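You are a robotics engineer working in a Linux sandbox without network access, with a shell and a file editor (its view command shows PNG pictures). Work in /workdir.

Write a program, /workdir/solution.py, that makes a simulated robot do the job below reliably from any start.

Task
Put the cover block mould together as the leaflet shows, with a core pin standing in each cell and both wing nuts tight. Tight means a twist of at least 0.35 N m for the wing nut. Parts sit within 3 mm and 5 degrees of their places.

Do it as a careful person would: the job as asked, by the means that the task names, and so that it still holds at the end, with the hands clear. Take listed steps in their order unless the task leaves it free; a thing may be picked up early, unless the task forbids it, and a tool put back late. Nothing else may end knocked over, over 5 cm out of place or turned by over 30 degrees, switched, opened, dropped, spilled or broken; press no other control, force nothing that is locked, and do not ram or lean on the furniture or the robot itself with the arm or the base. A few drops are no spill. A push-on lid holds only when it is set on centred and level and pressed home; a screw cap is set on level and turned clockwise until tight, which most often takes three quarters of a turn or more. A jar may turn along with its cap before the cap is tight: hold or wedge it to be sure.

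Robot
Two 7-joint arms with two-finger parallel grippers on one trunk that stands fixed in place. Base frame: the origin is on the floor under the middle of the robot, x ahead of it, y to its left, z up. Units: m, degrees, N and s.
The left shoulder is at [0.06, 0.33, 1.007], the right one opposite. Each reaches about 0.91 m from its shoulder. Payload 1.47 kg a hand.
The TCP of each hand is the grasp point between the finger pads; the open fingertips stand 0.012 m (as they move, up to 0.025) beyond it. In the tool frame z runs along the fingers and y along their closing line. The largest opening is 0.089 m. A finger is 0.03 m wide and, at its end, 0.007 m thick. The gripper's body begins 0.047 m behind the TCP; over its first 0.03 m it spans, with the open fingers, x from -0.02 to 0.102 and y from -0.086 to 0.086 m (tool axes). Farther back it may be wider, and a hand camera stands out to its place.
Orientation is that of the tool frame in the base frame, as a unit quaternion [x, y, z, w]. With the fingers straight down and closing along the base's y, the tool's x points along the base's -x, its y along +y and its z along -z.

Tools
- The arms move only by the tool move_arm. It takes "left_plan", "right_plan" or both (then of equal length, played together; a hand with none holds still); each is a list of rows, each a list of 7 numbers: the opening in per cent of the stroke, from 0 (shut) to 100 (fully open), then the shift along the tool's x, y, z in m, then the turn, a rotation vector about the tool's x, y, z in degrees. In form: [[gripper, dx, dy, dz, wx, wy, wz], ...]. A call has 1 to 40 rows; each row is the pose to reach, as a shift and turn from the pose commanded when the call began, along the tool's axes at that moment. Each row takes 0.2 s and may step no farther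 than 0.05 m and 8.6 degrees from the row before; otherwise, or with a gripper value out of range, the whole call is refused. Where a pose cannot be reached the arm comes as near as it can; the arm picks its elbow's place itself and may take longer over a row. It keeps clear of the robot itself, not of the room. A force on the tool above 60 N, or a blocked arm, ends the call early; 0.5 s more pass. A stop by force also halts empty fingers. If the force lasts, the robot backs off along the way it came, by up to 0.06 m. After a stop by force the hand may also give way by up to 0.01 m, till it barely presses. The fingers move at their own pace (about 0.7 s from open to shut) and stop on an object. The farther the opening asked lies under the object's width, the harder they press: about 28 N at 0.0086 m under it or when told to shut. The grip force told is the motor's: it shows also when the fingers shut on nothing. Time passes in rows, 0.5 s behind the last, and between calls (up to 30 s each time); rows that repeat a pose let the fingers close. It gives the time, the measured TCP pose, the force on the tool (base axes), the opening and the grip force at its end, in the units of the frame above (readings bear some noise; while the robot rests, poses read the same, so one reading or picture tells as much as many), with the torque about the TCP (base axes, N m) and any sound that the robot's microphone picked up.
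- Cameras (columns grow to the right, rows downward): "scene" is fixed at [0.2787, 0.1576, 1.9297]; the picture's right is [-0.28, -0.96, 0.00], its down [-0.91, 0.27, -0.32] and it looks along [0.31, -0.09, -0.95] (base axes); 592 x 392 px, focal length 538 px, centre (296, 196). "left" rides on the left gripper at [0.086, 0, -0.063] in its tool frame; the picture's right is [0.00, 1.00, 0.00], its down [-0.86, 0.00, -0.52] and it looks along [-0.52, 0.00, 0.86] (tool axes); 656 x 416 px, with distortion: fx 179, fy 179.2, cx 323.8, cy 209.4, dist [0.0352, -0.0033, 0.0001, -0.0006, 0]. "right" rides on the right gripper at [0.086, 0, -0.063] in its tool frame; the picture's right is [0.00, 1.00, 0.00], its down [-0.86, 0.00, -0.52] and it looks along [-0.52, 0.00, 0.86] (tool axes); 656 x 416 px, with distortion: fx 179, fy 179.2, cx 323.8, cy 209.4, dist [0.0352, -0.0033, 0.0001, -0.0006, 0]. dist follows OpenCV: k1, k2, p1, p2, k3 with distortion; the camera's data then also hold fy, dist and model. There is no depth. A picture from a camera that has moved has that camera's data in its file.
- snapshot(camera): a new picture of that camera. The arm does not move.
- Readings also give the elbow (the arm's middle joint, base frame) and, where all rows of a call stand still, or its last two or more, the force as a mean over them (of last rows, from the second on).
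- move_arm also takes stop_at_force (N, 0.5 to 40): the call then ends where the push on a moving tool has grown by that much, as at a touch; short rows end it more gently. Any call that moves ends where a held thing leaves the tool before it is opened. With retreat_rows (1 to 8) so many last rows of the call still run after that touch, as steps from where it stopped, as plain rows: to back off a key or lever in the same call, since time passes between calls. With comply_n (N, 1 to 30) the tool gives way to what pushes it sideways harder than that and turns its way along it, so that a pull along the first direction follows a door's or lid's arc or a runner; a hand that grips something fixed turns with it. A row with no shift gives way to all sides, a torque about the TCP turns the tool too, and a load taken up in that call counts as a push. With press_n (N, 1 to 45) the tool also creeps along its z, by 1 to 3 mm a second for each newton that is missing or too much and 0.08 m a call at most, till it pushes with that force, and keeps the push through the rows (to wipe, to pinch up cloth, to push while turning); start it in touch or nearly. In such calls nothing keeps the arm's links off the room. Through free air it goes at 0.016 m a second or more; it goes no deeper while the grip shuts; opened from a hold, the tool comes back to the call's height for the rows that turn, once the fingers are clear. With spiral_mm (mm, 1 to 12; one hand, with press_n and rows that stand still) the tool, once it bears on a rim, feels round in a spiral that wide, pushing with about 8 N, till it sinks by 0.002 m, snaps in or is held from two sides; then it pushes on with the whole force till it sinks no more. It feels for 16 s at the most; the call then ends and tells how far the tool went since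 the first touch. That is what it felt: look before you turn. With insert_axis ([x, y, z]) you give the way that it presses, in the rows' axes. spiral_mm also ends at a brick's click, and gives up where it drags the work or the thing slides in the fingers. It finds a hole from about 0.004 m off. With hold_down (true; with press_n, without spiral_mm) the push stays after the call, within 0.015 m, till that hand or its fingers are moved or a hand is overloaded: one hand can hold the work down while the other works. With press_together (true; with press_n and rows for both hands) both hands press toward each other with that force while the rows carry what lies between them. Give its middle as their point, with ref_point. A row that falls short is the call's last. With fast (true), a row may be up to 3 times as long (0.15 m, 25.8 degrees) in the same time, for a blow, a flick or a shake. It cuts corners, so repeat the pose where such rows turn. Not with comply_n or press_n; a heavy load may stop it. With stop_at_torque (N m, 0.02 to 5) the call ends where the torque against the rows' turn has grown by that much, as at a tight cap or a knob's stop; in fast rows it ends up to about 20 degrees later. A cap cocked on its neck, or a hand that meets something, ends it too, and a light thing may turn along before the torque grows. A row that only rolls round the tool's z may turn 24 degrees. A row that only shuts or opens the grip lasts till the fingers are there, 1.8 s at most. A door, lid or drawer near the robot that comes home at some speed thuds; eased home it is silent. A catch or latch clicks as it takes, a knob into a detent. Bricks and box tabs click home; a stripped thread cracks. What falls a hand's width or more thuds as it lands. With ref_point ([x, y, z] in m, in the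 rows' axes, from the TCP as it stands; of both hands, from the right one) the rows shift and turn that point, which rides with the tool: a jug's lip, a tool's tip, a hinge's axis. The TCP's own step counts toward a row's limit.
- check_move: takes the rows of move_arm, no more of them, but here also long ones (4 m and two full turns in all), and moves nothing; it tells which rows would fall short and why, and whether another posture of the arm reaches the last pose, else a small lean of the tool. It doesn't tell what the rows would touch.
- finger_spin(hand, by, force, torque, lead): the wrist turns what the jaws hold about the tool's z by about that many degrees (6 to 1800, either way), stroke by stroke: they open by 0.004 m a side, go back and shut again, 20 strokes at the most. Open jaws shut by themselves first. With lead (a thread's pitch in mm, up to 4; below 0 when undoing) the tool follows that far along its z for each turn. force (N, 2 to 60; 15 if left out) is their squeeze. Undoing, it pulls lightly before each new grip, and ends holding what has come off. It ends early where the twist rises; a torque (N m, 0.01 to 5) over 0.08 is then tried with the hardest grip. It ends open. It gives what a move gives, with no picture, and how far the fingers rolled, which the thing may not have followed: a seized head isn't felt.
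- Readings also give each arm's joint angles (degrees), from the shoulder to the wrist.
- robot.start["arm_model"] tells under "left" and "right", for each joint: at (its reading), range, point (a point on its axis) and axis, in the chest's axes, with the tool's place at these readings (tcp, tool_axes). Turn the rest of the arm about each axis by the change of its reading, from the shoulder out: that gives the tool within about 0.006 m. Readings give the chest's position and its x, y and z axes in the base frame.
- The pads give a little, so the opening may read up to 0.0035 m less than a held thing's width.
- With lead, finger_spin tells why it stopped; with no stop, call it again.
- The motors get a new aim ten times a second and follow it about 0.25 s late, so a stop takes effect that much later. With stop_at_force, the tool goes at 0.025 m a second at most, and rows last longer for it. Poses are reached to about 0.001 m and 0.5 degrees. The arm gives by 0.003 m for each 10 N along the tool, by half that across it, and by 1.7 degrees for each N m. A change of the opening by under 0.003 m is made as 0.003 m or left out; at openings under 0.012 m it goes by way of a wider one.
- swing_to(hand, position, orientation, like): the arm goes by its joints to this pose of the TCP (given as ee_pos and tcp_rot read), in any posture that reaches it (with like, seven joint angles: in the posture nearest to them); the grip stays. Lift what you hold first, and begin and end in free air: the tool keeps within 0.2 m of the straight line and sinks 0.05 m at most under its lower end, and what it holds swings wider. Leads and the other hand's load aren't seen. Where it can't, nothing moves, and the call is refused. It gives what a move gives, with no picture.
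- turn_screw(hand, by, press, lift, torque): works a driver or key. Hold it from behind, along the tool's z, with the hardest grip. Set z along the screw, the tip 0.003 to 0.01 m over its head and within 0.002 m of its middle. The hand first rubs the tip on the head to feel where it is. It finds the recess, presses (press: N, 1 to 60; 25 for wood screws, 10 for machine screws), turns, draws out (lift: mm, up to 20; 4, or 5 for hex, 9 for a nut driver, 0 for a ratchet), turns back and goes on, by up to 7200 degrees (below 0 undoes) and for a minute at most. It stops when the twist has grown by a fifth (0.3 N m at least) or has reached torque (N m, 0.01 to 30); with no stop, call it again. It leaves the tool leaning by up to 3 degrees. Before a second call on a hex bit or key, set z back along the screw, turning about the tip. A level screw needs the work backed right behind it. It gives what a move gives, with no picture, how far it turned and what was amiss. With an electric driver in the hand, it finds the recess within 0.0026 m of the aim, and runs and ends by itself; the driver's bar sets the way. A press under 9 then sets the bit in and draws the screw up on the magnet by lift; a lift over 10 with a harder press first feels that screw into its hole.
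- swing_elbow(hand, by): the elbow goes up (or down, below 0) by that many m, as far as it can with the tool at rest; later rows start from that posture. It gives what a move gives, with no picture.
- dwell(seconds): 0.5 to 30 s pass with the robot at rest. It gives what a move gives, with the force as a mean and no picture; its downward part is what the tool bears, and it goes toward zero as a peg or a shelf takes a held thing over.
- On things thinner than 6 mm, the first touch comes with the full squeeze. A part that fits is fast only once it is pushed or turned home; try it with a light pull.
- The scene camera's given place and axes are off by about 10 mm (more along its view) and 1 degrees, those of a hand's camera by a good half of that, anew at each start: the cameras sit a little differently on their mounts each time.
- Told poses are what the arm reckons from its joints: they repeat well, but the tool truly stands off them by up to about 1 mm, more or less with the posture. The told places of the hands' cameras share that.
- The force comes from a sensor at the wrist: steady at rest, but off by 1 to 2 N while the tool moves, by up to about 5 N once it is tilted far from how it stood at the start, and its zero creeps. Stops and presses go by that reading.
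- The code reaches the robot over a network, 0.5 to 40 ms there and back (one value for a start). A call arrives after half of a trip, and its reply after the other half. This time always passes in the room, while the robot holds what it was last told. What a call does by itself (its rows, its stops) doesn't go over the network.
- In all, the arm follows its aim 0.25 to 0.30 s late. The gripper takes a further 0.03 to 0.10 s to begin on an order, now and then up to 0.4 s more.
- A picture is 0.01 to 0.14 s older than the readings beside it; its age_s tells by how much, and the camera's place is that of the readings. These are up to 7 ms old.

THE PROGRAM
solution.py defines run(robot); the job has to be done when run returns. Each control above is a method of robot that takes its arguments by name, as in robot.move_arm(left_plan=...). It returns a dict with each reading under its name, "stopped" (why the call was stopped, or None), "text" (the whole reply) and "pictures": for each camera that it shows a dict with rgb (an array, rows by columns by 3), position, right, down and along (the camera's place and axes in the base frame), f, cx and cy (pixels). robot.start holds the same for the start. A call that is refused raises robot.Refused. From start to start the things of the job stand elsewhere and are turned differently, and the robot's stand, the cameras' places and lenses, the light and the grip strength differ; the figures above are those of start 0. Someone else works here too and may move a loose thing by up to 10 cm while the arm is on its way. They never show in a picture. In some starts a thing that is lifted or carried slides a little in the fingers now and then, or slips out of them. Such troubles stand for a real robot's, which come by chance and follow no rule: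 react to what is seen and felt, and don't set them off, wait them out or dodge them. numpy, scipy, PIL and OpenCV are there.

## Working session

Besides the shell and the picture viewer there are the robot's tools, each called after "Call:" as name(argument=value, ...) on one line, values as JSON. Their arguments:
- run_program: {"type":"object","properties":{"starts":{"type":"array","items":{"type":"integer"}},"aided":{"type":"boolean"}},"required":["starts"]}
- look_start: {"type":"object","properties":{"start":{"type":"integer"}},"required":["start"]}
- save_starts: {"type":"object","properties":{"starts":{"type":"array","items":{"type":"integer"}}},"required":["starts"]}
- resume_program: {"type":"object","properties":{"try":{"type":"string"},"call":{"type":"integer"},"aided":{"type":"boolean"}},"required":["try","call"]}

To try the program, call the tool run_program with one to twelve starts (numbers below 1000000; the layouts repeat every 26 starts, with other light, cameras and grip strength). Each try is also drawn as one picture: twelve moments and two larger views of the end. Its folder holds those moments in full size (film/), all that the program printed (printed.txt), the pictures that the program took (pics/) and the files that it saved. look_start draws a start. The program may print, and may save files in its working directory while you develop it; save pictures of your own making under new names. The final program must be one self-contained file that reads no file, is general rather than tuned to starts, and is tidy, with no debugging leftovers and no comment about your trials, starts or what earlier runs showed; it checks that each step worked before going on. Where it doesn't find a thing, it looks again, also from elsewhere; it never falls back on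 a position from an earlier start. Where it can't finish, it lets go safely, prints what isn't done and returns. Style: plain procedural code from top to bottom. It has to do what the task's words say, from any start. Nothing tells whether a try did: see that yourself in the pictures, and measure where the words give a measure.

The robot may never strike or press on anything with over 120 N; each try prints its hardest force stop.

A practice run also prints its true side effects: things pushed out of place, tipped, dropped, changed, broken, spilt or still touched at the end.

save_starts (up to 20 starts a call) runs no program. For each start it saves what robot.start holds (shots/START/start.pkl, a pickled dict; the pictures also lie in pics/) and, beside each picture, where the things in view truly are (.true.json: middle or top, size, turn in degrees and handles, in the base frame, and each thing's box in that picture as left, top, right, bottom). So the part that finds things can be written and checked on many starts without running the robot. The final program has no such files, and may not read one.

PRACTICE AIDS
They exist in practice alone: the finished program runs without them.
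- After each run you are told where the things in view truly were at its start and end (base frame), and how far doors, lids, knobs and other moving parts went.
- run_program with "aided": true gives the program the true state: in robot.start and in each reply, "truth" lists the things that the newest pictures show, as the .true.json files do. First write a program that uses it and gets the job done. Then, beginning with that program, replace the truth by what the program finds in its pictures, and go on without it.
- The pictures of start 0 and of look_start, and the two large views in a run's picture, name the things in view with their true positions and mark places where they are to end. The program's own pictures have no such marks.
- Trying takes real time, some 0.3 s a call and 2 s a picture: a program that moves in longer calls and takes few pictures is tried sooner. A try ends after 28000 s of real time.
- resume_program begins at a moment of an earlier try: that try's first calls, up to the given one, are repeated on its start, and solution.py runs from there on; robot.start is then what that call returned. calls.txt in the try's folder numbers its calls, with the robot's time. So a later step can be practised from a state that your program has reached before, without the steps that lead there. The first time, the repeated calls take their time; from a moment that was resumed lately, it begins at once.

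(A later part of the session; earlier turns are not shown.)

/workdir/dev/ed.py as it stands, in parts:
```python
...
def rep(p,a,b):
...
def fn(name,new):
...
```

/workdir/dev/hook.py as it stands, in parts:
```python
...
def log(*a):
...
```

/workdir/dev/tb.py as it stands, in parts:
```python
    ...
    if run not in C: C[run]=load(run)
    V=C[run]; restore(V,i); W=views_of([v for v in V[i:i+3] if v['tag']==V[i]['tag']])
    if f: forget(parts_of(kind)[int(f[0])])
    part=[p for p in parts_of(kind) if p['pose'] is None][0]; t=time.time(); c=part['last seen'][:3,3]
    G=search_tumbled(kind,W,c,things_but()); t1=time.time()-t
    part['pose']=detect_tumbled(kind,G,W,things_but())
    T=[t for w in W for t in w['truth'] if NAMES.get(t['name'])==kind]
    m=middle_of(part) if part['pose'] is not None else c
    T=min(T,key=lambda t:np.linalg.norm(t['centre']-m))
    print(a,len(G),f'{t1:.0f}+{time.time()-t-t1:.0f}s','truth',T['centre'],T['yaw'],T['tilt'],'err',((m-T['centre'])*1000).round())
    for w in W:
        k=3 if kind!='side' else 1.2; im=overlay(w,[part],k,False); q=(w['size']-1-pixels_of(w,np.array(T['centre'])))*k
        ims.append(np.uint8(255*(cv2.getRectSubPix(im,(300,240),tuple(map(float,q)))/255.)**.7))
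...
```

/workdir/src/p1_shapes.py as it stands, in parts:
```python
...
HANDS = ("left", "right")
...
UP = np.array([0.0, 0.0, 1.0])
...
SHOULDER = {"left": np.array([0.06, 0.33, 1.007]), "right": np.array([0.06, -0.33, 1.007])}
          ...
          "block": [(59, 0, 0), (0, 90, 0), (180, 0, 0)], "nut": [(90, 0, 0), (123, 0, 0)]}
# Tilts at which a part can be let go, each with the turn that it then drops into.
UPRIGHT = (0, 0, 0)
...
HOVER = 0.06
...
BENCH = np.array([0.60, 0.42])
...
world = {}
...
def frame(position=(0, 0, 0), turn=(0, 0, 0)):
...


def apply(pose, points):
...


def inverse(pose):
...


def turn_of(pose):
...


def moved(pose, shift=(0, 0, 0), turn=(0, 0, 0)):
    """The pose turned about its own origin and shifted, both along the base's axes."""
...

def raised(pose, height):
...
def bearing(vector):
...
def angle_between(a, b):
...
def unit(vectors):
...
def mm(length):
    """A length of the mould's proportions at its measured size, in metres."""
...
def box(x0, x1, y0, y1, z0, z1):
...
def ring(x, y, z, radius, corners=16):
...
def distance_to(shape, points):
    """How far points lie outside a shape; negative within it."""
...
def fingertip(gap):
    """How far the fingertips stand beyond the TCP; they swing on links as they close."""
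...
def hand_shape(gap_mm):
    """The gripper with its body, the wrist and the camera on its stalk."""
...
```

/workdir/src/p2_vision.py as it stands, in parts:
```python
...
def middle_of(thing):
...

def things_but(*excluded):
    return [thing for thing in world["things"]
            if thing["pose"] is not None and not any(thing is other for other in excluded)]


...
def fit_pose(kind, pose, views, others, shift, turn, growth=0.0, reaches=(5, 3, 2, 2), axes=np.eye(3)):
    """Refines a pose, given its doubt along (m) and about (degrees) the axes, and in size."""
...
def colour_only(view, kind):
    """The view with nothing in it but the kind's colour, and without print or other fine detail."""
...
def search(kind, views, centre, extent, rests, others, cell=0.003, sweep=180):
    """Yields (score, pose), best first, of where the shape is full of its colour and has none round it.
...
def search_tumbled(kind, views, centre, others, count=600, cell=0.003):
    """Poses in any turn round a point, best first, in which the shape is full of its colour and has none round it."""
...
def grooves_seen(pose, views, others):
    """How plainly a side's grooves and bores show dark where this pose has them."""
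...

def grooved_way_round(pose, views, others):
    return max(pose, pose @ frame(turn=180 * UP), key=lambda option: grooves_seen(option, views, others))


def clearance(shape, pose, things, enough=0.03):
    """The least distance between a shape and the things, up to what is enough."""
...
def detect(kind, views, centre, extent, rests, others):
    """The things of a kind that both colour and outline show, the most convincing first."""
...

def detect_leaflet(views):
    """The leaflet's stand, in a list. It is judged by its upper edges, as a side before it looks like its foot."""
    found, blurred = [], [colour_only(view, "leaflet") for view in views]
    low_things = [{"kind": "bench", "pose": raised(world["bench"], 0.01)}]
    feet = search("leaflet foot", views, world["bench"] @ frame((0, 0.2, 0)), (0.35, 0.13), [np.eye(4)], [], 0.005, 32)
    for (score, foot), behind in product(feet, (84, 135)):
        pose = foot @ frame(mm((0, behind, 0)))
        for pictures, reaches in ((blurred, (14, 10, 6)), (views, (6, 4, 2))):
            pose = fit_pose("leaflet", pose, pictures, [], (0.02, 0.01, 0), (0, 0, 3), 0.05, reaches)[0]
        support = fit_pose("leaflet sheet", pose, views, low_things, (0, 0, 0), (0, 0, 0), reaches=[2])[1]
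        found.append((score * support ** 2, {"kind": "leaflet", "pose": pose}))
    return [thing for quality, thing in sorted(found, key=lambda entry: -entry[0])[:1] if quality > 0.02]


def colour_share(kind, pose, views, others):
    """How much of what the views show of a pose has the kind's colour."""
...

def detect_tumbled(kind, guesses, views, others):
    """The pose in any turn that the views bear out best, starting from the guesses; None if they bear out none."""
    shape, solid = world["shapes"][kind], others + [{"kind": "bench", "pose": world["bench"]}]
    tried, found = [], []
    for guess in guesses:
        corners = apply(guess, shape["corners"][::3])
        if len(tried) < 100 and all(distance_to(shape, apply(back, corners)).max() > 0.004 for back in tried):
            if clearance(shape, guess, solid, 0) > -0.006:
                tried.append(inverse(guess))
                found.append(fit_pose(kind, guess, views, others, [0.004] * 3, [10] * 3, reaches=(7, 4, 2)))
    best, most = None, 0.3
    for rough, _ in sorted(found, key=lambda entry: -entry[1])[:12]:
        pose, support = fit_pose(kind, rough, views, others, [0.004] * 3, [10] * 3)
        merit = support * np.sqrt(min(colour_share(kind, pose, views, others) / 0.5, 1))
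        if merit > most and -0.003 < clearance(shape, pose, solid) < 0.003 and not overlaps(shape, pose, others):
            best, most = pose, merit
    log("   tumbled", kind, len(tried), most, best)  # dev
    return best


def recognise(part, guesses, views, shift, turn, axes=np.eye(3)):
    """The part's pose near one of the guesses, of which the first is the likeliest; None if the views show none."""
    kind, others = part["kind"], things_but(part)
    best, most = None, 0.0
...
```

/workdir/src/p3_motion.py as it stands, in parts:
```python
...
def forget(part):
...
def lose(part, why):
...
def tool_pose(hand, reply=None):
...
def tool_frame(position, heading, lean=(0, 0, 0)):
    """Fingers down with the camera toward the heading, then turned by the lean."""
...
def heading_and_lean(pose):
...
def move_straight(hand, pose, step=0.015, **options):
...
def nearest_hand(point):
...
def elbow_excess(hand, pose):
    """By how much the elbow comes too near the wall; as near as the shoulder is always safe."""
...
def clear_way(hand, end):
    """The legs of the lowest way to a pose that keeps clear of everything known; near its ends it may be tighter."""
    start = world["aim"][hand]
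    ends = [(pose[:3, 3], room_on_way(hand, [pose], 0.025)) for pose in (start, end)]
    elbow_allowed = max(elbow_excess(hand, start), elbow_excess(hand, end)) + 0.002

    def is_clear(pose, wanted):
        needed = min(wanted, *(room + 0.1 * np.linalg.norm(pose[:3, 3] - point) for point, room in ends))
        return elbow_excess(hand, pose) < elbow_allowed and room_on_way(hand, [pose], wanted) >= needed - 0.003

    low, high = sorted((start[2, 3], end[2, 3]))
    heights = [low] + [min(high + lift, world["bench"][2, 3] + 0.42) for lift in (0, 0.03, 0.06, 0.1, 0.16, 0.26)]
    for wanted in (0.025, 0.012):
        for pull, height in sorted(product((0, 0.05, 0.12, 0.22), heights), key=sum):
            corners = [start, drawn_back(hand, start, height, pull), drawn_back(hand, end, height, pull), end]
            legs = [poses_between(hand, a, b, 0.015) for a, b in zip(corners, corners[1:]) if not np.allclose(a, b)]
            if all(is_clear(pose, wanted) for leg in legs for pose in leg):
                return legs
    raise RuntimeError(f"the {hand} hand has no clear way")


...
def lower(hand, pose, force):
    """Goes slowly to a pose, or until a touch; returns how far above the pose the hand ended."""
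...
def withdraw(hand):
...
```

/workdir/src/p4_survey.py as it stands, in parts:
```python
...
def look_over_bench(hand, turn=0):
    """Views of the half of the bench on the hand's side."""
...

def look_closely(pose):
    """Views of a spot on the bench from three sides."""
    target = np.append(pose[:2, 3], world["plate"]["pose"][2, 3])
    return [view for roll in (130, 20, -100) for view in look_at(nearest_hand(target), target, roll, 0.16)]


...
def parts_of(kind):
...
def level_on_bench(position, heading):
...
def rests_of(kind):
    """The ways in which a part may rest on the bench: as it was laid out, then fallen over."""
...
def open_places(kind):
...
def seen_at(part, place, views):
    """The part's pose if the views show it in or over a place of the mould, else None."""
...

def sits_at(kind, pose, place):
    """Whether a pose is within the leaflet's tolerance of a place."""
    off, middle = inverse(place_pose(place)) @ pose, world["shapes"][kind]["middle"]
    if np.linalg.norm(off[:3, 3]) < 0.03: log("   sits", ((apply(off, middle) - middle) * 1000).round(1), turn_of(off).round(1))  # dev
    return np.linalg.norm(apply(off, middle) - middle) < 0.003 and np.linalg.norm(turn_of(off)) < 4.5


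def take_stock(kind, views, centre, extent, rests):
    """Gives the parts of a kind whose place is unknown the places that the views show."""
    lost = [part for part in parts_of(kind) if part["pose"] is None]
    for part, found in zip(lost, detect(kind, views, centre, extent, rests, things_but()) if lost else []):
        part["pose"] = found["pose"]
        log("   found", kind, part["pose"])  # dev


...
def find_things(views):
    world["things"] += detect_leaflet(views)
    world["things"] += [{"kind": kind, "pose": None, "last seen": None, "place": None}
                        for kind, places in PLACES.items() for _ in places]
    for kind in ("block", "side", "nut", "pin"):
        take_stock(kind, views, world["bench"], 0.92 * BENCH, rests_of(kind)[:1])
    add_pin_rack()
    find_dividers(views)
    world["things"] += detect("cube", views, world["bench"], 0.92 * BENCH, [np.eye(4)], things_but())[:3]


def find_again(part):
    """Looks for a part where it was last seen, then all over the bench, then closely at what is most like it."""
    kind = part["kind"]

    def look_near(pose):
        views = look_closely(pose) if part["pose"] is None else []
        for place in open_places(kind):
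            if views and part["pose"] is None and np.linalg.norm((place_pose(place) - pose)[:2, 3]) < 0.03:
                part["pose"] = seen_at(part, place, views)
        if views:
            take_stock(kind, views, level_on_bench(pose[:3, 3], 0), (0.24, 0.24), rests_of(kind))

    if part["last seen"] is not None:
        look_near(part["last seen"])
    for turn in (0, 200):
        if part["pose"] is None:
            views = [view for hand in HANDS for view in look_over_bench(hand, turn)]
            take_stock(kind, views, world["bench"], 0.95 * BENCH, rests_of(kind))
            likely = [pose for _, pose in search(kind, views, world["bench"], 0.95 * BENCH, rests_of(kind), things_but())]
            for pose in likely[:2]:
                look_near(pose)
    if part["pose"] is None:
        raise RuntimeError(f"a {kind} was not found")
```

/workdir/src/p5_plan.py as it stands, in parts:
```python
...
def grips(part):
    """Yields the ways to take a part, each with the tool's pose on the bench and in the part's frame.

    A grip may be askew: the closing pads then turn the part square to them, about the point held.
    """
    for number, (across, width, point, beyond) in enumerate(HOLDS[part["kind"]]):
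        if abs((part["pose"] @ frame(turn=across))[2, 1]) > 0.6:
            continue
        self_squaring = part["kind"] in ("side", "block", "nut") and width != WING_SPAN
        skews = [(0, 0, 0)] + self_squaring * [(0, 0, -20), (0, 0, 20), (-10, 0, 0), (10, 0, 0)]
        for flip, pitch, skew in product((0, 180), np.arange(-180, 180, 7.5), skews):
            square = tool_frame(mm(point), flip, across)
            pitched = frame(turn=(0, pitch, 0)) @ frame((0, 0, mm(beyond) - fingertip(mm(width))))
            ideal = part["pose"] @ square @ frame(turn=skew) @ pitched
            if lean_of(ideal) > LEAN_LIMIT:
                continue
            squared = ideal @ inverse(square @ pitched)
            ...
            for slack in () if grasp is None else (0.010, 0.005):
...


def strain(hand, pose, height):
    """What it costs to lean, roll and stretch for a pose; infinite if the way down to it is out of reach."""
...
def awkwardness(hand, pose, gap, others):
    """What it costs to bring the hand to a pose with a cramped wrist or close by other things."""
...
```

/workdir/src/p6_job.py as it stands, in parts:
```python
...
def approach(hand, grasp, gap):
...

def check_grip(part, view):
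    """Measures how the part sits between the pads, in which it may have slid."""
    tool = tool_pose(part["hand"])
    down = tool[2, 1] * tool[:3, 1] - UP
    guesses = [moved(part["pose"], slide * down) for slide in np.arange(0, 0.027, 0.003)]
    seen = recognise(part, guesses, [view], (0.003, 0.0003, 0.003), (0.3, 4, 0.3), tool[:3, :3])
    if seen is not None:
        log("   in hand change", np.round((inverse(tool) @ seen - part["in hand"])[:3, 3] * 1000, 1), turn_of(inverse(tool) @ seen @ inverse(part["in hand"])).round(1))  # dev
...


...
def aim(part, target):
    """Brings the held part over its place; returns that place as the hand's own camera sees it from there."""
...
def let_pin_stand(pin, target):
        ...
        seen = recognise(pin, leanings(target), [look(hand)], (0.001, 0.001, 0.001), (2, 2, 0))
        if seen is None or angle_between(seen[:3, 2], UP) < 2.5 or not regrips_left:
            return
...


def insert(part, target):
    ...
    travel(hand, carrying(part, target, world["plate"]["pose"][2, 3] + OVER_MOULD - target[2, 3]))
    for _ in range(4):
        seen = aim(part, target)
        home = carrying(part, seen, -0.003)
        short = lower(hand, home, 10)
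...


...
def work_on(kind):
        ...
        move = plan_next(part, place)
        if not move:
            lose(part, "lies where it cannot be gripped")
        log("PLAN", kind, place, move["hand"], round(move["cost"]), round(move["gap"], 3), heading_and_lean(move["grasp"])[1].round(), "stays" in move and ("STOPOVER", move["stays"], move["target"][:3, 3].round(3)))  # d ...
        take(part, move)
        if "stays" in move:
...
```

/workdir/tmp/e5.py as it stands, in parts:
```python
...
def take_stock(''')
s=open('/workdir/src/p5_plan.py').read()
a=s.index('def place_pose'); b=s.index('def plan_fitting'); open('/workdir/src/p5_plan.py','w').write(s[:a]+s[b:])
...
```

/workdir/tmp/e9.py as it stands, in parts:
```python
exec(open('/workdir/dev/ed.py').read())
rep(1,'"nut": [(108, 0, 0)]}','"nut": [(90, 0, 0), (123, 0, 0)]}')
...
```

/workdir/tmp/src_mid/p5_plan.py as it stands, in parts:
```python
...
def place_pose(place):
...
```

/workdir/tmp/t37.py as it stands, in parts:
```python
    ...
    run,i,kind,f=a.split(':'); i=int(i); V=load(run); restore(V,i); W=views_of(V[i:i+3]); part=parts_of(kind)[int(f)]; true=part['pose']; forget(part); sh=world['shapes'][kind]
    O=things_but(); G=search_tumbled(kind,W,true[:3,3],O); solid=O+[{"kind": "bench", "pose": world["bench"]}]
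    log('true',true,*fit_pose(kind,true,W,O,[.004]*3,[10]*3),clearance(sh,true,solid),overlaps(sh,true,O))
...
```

View /workdir/tmp/a.png

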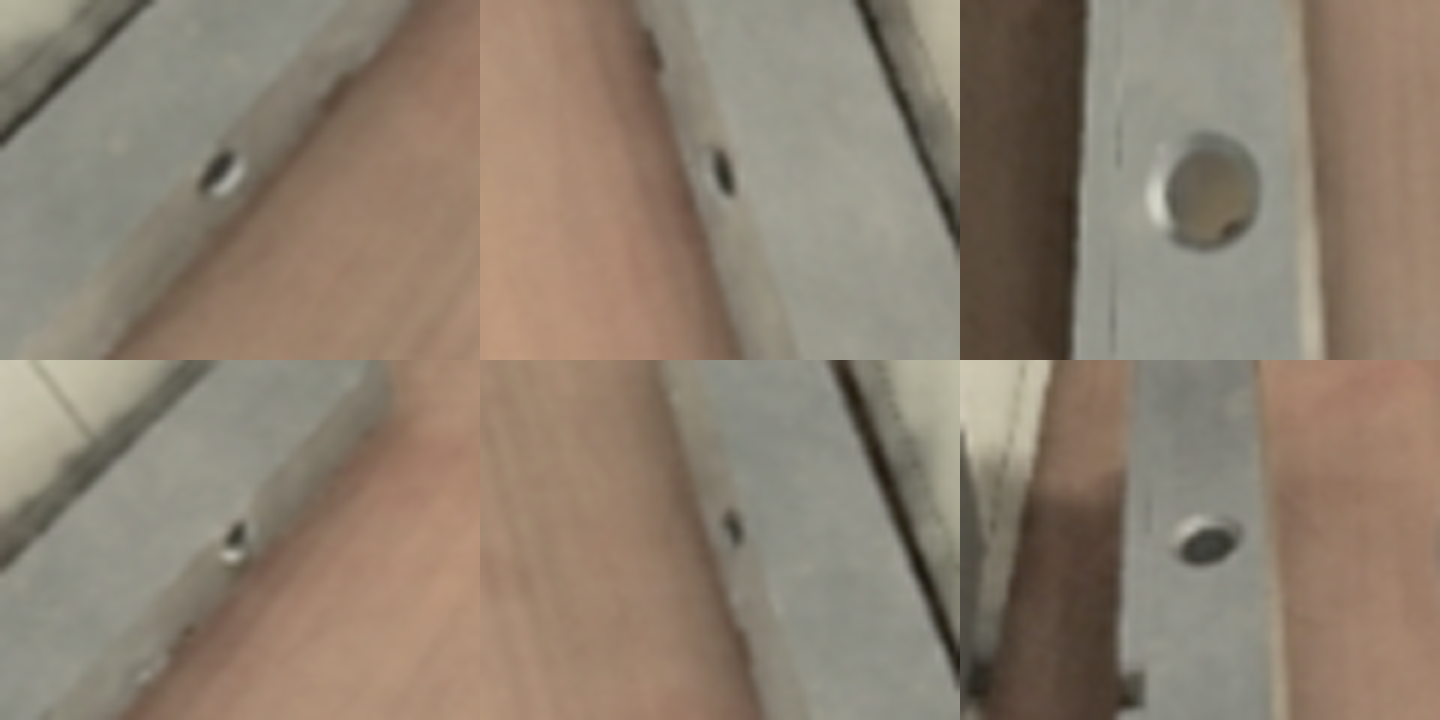

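```bash
cd /workdir && cat > tmp/e10.py <<'EOF'
exec(open('/workdir/dev/ed.py').read())
rep(1,'each with the turn that it then drops into.','each with the turn in which it then comes to rest.')
fn('grooved_way_round','''
def flipped(pose, axis):
    """A side's pose after a half turn about one of its own axes."""
    middle = world["shapes"]["side"]["middle"]
    return pose @ frame(middle, 180 * np.eye(3)[axis]) @ frame(-middle)


def grooved_way_round(pose, views, others):
    """Of the poses that give a side this outline, the one that has the grooves where they are seen."""
    options = [option for option in [pose] + [flipped(pose, axis) for axis in range(3)] if option[2, 2] > -0.5]
    return max(options, key=lambda option: grooves_seen(option, views, others))
''')
fn('detect_leaflet','''
def sheet_seen(pose, views):
    """The share of the leaflet's upper edges that the views show; a side before it looks too much like its foot."""
    low_things = [{"kind": "bench", "pose": raised(world["bench"], 0.01)}]
    return fit_pose("leaflet sheet", pose, views, low_things, (0, 0, 0), (0, 0, 0), reaches=[2])[1]


def fit_leaflet(pose, views, growth):
    for pictures, reaches in (([colour_only(view, "leaflet") for view in views], (14, 10, 6)), (views, (6, 4, 2))):
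        pose = fit_pose("leaflet", pose, pictures, [], (0.02, 0.01, 0), (0, 0, 3), growth, reaches)[0]
    return pose


def detect_leaflet(views):
    found = []
    feet = search("leaflet foot", views, world["bench"] @ frame((0, 0.2, 0)), (0.35, 0.13), [np.eye(4)], [], 0.005, 32)
    for (score, foot), behind in product(feet, (84, 135)):
        pose = fit_leaflet(foot @ frame(mm((0, behind, 0))), views, 0.05)
        found.append((score * sheet_seen(pose, views) ** 2, {"kind": "leaflet", "pose": pose}))
    return [thing for quality, thing in sorted(found, key=lambda entry: -entry[0])[:1] if quality > 0.02]


def follow_leaflet(leaflet, views):
    """Takes note if a falling part has pushed the leaflet's stand back."""
    pushed = [fit_leaflet(leaflet["pose"] @ frame((0, back, 0)), views, 0) for back in (0, 0.025, 0.05, 0.075)]
    pose = max(pushed, key=lambda pose: sheet_seen(pose, views))
    log("   leaflet", sheet_seen(leaflet["pose"], views), sheet_seen(pose, views), pose)  # dev
    if sheet_seen(pose, views) > sheet_seen(leaflet["pose"], views) + 0.2:
        leaflet["pose"] = pose
''')
fn('detect_tumbled','''
def detect_tumbled(kind, guesses, views, others):
    """The poses in any turn to which the outline leads from the guesses, if the part can lie there."""
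    shape = world["shapes"][kind]
    ground = [dict(thing, kind="slab") if thing is world["plate"] else thing for thing in others] + [bench_top()]
    tried, found = [], []
    for guess in guesses:
        corners = apply(guess, shape["corners"][::3])
        if len(tried) < 100 and all(distance_to(shape, apply(back, corners)).max() > 0.004 for back in tried):
            if clearance(shape, guess, ground, 0) > -0.006:
                tried.append(inverse(guess))
                found.append(fit_pose(kind, guess, views, others, [0.004] * 3, [10] * 3, reaches=(7, 4, 2)))
    poses = [fit_pose(kind, rough, views, others, [0.004] * 3, [10] * 3, reaches=(8, 5, 3, 2, 2))[0]
             for rough, _ in sorted(found, key=lambda entry: -entry[1])[:15]]
    return [pose for pose in poses
            if clearance(shape, pose, ground) > -0.003 and clearance(shape, pose, ground + [world["plate"]]) < 0.003]


def conviction(kind, pose, views, others):
    """How well outline and colour bear out a pose, from 0 to 1."""
    support = fit_pose(kind, pose, views, others, (0, 0, 0), (0, 0, 0), reaches=[2])[1]
    return support * np.sqrt(min(2 * colour_share(kind, pose, views, others), 1))
''')
rep(2,'''def things_but(''','''def bench_top(height=0.0):
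    return {"kind": "bench", "pose": raised(world["bench"], height)}


def things_but(''')
rep(2,'''    low_things = [{"kind": "bench", "pose": raised(world["bench"], 0.01)}]
    return fit_pose("leaflet sheet", pose, views, low_things,''','''    return fit_pose("leaflet sheet", pose, views, [bench_top(0.01)],''')
rep(3,'[{"kind": "bench", "pose": world["bench"]}]','[bench_top()]')
rep(4,'''def look_closely(pose):
    """Views of a spot on the bench from three sides."""''','''def look_closely(pose, rolls=(130, 20, -100)):
    """Views of a spot on the bench from several sides."""''')
rep(4,'for roll in (130, 20, -100) for view','for roll in rolls for view')
fn('take_stock','''
def take_stock(kind, views):
    """Gives the parts of a kind the poses in which the views show them laid out."""
    for part, found in zip(parts_of(kind), detect(kind, views, world["bench"], 0.92 * BENCH, rests_of(kind)[:1], things_but())):
        part["pose"] = found["pose"]
        log("   found", kind, part["pose"])  # dev
''')
rep(4,'take_stock(kind, views, world["bench"], 0.92 * BENCH, rests_of(kind)[:1])','take_stock(kind, views)')
fn('find_again','''
def locate(part, views, centre):
    """The pose of a lost part round a point: in a place of the mould, on the bench, or tumbled; or None."""
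    for leaflet in parts_of("leaflet"):
        follow_leaflet(leaflet, views)
    kind, others = part["kind"], things_but()
    on_bench = [thing["pose"] for thing in detect(kind, views, level_on_bench(centre, 0), (0.24, 0.24), rests_of(kind), others)]
    fitted = [seen_at(part, place, views) for place in open_places(kind)]
    tumbled = detect_tumbled(kind, on_bench + search_tumbled(kind, views, centre, others), views, others)
    best, most = None, 0.5
    for poses, doubt in ((fitted, 0), (on_bench, 0), (tumbled, 0.06)):
        for pose in poses:
            merit = 0 if pose is None else conviction(kind, pose, views, others) - doubt
            if merit > most:
                best, most = pose, merit
                log("   found", kind, "fitted" if poses is fitted else "bench" if poses is on_bench else "tumbled", merit, pose)  # dev
    if kind == "side" and best is not None:
        best = grooved_way_round(best, views, others)
        if best[2, 2] < 0.5 and part["last seen"] is not None and best[:3, 0] @ part["last seen"][:3, 0] < 0:
            best = flipped(best, 1)
    return best


def hints_at(part):
    """Yields where to look for a lost part: where it was last seen, then at what is most like it on the bench."""
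    kind = part["kind"]
    if part["last seen"] is not None:
        yield part["last seen"]
    for turn in (0, 200):
        views = [view for hand in HANDS for view in look_over_bench(hand, turn)]
        arguments = kind, views, world["bench"], 0.97 * BENCH, rests_of(kind), things_but()
        yield from [thing["pose"] for thing in detect(*arguments)[:2]]
        yield from [pose for _, pose in islice(search(*arguments), 3)]


def find_again(part):
    for number, hint in enumerate(hints_at(part)):
        views = look_closely(hint, np.array([145, 60, -25, -110]) - 17 * (number % 3))
        part["pose"] = locate(part, views, hint[:3, 3]) if views else None
        if part["pose"] is not None:
            return
    raise RuntimeError(f"a {part['kind']} was not found")
''')
fn('sits_at','''
def sits_at(kind, pose, place):
    """Whether a pose is within the leaflet's tolerance of a place, at its middle and at its top."""
    off, points = inverse(place_pose(place)) @ pose, world["shapes"][kind]["middle"] * [[1], [2]]
    if np.linalg.norm(off[:3, 3]) < 0.03: log("   sits", ((apply(off, points) - points)[0] * 1000).round(1), turn_of(off).round(1))  # dev
    return np.linalg.norm(apply(off, points) - points, axis=1).max() < 0.003 and np.linalg.norm(turn_of(off)) < 4.5
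''')
# travel: looser tiers
rep(3,'''    elbow_allowed = max(elbow_excess(hand, start), elbow_excess(hand, end)) + 0.002
''','''    elbow_at_ends = max(elbow_excess(hand, start), elbow_excess(hand, end))
''')
rep(3,'''    def is_clear(pose, wanted):''','''    def is_clear(pose, wanted, elbow_allowed):''')
rep(3,'    for wanted in (0.025, 0.012):','    for wanted, elbow_slack in ((0.025, 0.002), (0.02, 0.02), (0.012, 0.04)):')
rep(3,'is_clear(pose, wanted) for leg','is_clear(pose, wanted, elbow_at_ends + elbow_slack) for leg')
# grips
rep(5,'[2, 1]) > 0.6:','[2, 1]) > 0.72:')
s=open('/workdir/src/p5_plan.py').read()
open('/workdir/src/p5_plan.py','w').write(s+'''

def openness(part, shift, others):
    """How much room a part has on a way along the bench, and how handy it lies at the end."""
    points = apply(part["pose"], world["shapes"][part["kind"]]["points"]) + shift * [[[0.3]], [[0.65]], [[1]]]
    room = np.min([distance_to(world["shapes"][thing["kind"]], apply(inverse(thing["pose"]), points))
                   for thing in others], axis=0)
    end = middle_of(part) + shift
    stretch = np.linalg.norm((end - SHOULDER[nearest_hand(end)])[:2])
    return np.minimum(room, 0.06).mean() + 2 * min(room.min(), 0) - 0.3 * max(abs(stretch - 0.55) - 0.1, 0)


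def plan_drag(part):
    """Where to set the shut fingertips on a part that cannot be gripped, and the shift that draws it into the open."""
    others, core = things_but(part), apply(part["pose"], world["shapes"][part["kind"]]["core"])
    touches = []
    for hand, outward, sideways, roll in product(HANDS, range(0, 61, 10), (0, -20, 20), range(-150, 151, 30)):
        out = unit((core - SHOULDER[hand]) * [1, 1, 0])
        pose = tool_frame((0, 0, 0), bearing(out) + roll, outward * np.cross(out, UP) + sideways * out)
        tips = apply(pose, box(-0.015, 0.015, -0.007, 0.007, fingertip(0), fingertip(0)))
        pose = moved(pose, core - tips[tips[:, 2] < tips[:, 2].min() + 0.001].mean(axis=0))
        if strain(hand, pose, HOVER) < np.inf:
            while clearance(hand_shape(0), pose, [part], 0.001) < 0:
                pose = raised(pose, 0.003)
            touches.append((strain(hand, pose, 0.03) + awkwardness(hand, pose, 0, others), hand, pose))
    for shift in sorted(ring(0, 0, 0, 0.06), key=lambda shift: -openness(part, shift, others))[:8]:
        for cost, hand, pose in sorted(touches, key=lambda touch: touch[0]):
            way = [moved(pose, share * shift) for share in (0.25, 0.5, 0.75, 1)]
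            if cost < np.inf and all(strain(hand, on, 0.03) + awkwardness(hand, on, 0, others) < np.inf for on in way):
                return hand, pose, shift
    return None
''')
rep(6,'''def check_grip(''','''def drag(part, hand, touch, shift):
    """Presses the shut fingertips on a part and draws it along."""
    log("PLAN drag", part["kind"], hand, heading_and_lean(touch)[1].round(), shift)  # dev
    approach(hand, raised(touch, 0.015), 0)
    move_straight(hand, raised(touch, 0.015))
    lower(hand, raised(touch, -0.008), 4)
    pressed = raised(tool_pose(hand), -0.005)
    move_straight(hand, pressed, 0.002)
    move_straight(hand, moved(pressed, shift), 0.004, stop_at_force=30)
    forget(part)
    withdraw(hand)


def check_grip(''')
rep(6,'''        if not move:
            lose(part, "lies where it cannot be gripped")
''','''        if not move:
            drag(part, *plan_drag(part) or lose(part, "lies out of the fingers' reach"))
            return
''')
rep(6,'''    """Measures how the part sits between the pads, in which it may have slid."""
    tool = tool_pose(part["hand"])
    down = tool[2, 1] * tool[:3, 1] - UP
    guesses = [moved(part["pose"], slide * down) for slide in np.arange(0, 0.027, 0.003)]
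    seen = recognise(part, guesses, [view], (0.003, 0.0003, 0.003), (0.3, 4, 0.3), tool[:3, :3])
''','''    """Measures how the part sits between the pads. Of a thin part, seen edge-on, only a slide down shows."""
    tool, leeway = tool_pose(part["hand"]), 1 if part["width"] > 0.008 else 0.05
    down = unit(tool[2, 1] * tool[:3, 1] - UP)
    axes = np.column_stack([np.cross(tool[:3, 1], down), tool[:3, 1], down])
    guesses = [moved(part["pose"], slide * down) for slide in np.arange(0, 0.027, 0.003)]
    seen = recognise(part, guesses, [view], (0.002 * leeway, 0.0003, 0.003), (0.3, 4 * leeway, 0.3), axes)
''')
rep(6,'angle_between(seen[:3, 2], UP) < 2.5','angle_between(seen[:3, 2], UP) < 1.8')
rep(6,'''    for _ in range(4):
        seen = aim(part, target)
        home''','''    for _ in range(2):
        seen = aim(part, target)
        home''')
EOF
python3 tmp/e10.py; python3 dev/lint.py; python3 - <<'EOF'
s=open('/workdir/dev/tb.py').read()
s=s.replace("""    G=search_tumbled(kind,W,c,things_but()); t1=time.time()-t
    part['pose']=detect_tumbled(kind,G,W,things_but())
""","""    part['pose']=locate(part,W,c)
""").replace("len(G),f'{t1:.0f}+{time.time()-t-t1:.0f}s'","f'{time.time()-t:.0f}s'").replace("V[i:i+3]","V[i:i+(3 if run<'026' else 4)]").replace("for w in W:\n        k=","for w in W[:3]:\n        k=")
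open('/workdir/dev/tb.py','w').write(s)
EOF
python3 dev/tb.py 025_start17:45:nut 025_start17:49:nut 025_start19:55:pin 025_start19:26:side 025_start6:24:side 025_start20:61:pin:2 025_start20:36:divider:1 014_start25:29:divider 016_start5:43:block
```

```text
unused local aim support
UNDEFINED attempt setback
unused top {'run'}
long lines [648, 1172, 1206, 1340, 1516] total 1748
   leaflet 0.509 0.8 <0.9485 -0.0110 0.7351 y-85.2 t0.0>
   recognise nut 0 0.13 0.0 <0.6485 0.0493 0.7984 y-86.0 t0.8>
   recognise nut 0 0.329 0.0 <0.6625 -0.1583 0.8029 y-87.9 t0.4>
   found nut tumbled 0.877 <0.7801 0.1069 0.7449 y-64.9 t88.7>
025_start17:45:nut 8s truth [0.791, 0.112, 0.746] -66.0 90 err [ 0.  0. -1.]
   leaflet 0.476 0.333 <0.9489 -0.0126 0.7351 y-85.3 t0.0>
   recognise nut 0 0.2 0.0 <0.6479 0.0493 0.8040 y-89.3 t1.3>
   recognise nut 0 0.365 0.0 <0.6620 -0.1578 0.8027 y-84.9 t1.1>
   found nut tumbled 0.783 <0.7418 0.1039 0.7494 y84.1 t122.3>
   found nut tumbled 0.786 <0.7418 0.1039 0.7494 y84.1 t122.3>
025_start17:49:nut 8s truth [0.731, 0.105, 0.744] -97.0 123 err [ 0. -0. -1.]
   leaflet 0.0 0.0 <1.0100 0.1167 0.7489 y-95.3 t0.0>
   recognise pin 0 0.289 0.0 <0.6856 0.0896 0.7524 y-92.5 t0.3>
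   recognise pin 0 0.16 0.0 <0.6833 0.0352 0.7528 y-92.5 t0.3>
   recognise pin 0 0.152 0.0 <0.6812 -0.0194 0.7509 y-92.5 t1.1>
   found pin bench 0.626 <0.5485 -0.0511 0.7529 y143.2 t85.0>
   found pin tumbled 0.868 <0.5516 -0.0536 0.7517 y133.0 t84.8>
   found pin tumbled 0.877 <0.5516 -0.0535 0.7524 y42.6 t85.5>
   found pin tumbled 0.886 <0.5516 -0.0535 0.7529 y-115.5 t85.9>
025_start19:55:pin 8s truth [0.522, -0.032, 0.756] -126.0 85 err [ 0.  1. -1.]
   leaflet 0.556 0.556 <1.0048 0.1142 0.7489 y-94.8 t0.0>
   recognise side 0 0.921 0.741 <0.6483 0.0362 0.7641 y-92.2 t0.3>
   found side fitted 0.916 <0.6483 0.0362 0.7641 y-92.2 t0.3>
025_start19:26:side 8s truth [0.648, 0.036, 0.784] -92.0 0 err [ 0.  0. -0.]
   leaflet 0.096 0.574 <0.9993 0.2000 0.7399 y-90.3 t0.0>
   recognise side 0 0.072 0.056 <0.6678 0.2086 0.7584 y91.8 t1.2>
   recognise side 0 0.143 0.142 <0.5937 0.2043 0.7519 y-88.5 t1.0>
   found side bench 0.947 <0.8951 0.2758 0.7513 y87.8 t90.0>
025_start6:24:side 9s truth [0.873, 0.276, 0.752] -92.0 90 err [ 2.  1. -1.]
   leaflet 0.333 0.674 <0.8790 -0.0362 0.7308 y-100.9 t0.0>
   recognise pin 0 0.919 0.802 <0.6904 -0.0329 0.7356 y-98.9 t3.4>
   found pin fitted 0.919 <0.6904 -0.0329 0.7356 y-98.9 t3.4>
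025_start20:61:pin:2 5s truth [0.691, -0.031, 0.775] -7.0 3 err [-0.  0.  0.]
   leaflet 0.304 0.609 <0.8789 -0.0365 0.7308 y-100.9 t0.0>
   recognise divider 0 0.697 0.535 <0.6952 -0.0037 0.7485 y-99.0 t0.3>
   found divider fitted 0.704 <0.6952 -0.0037 0.7485 y-99.0 t0.3>
025_start20:36:divider:1 10s truth [0.696, -0.004, 0.779] -99.0 0 err [-1.  0.  1.]Traceback (most recent call last):
  File "/workdir/dev/tb.py", line 9, in <module>
    part=[p for p in parts_of(kind) if p['pose'] is None][0]; t=time.time(); c=part['last seen'][:3,3]
         ~~~~~~~~~~~~~~~~~~~~~~~~~~~~~~~~~~~~~~~~~~~~~~~~^^^
IndexError: list index out of range
```

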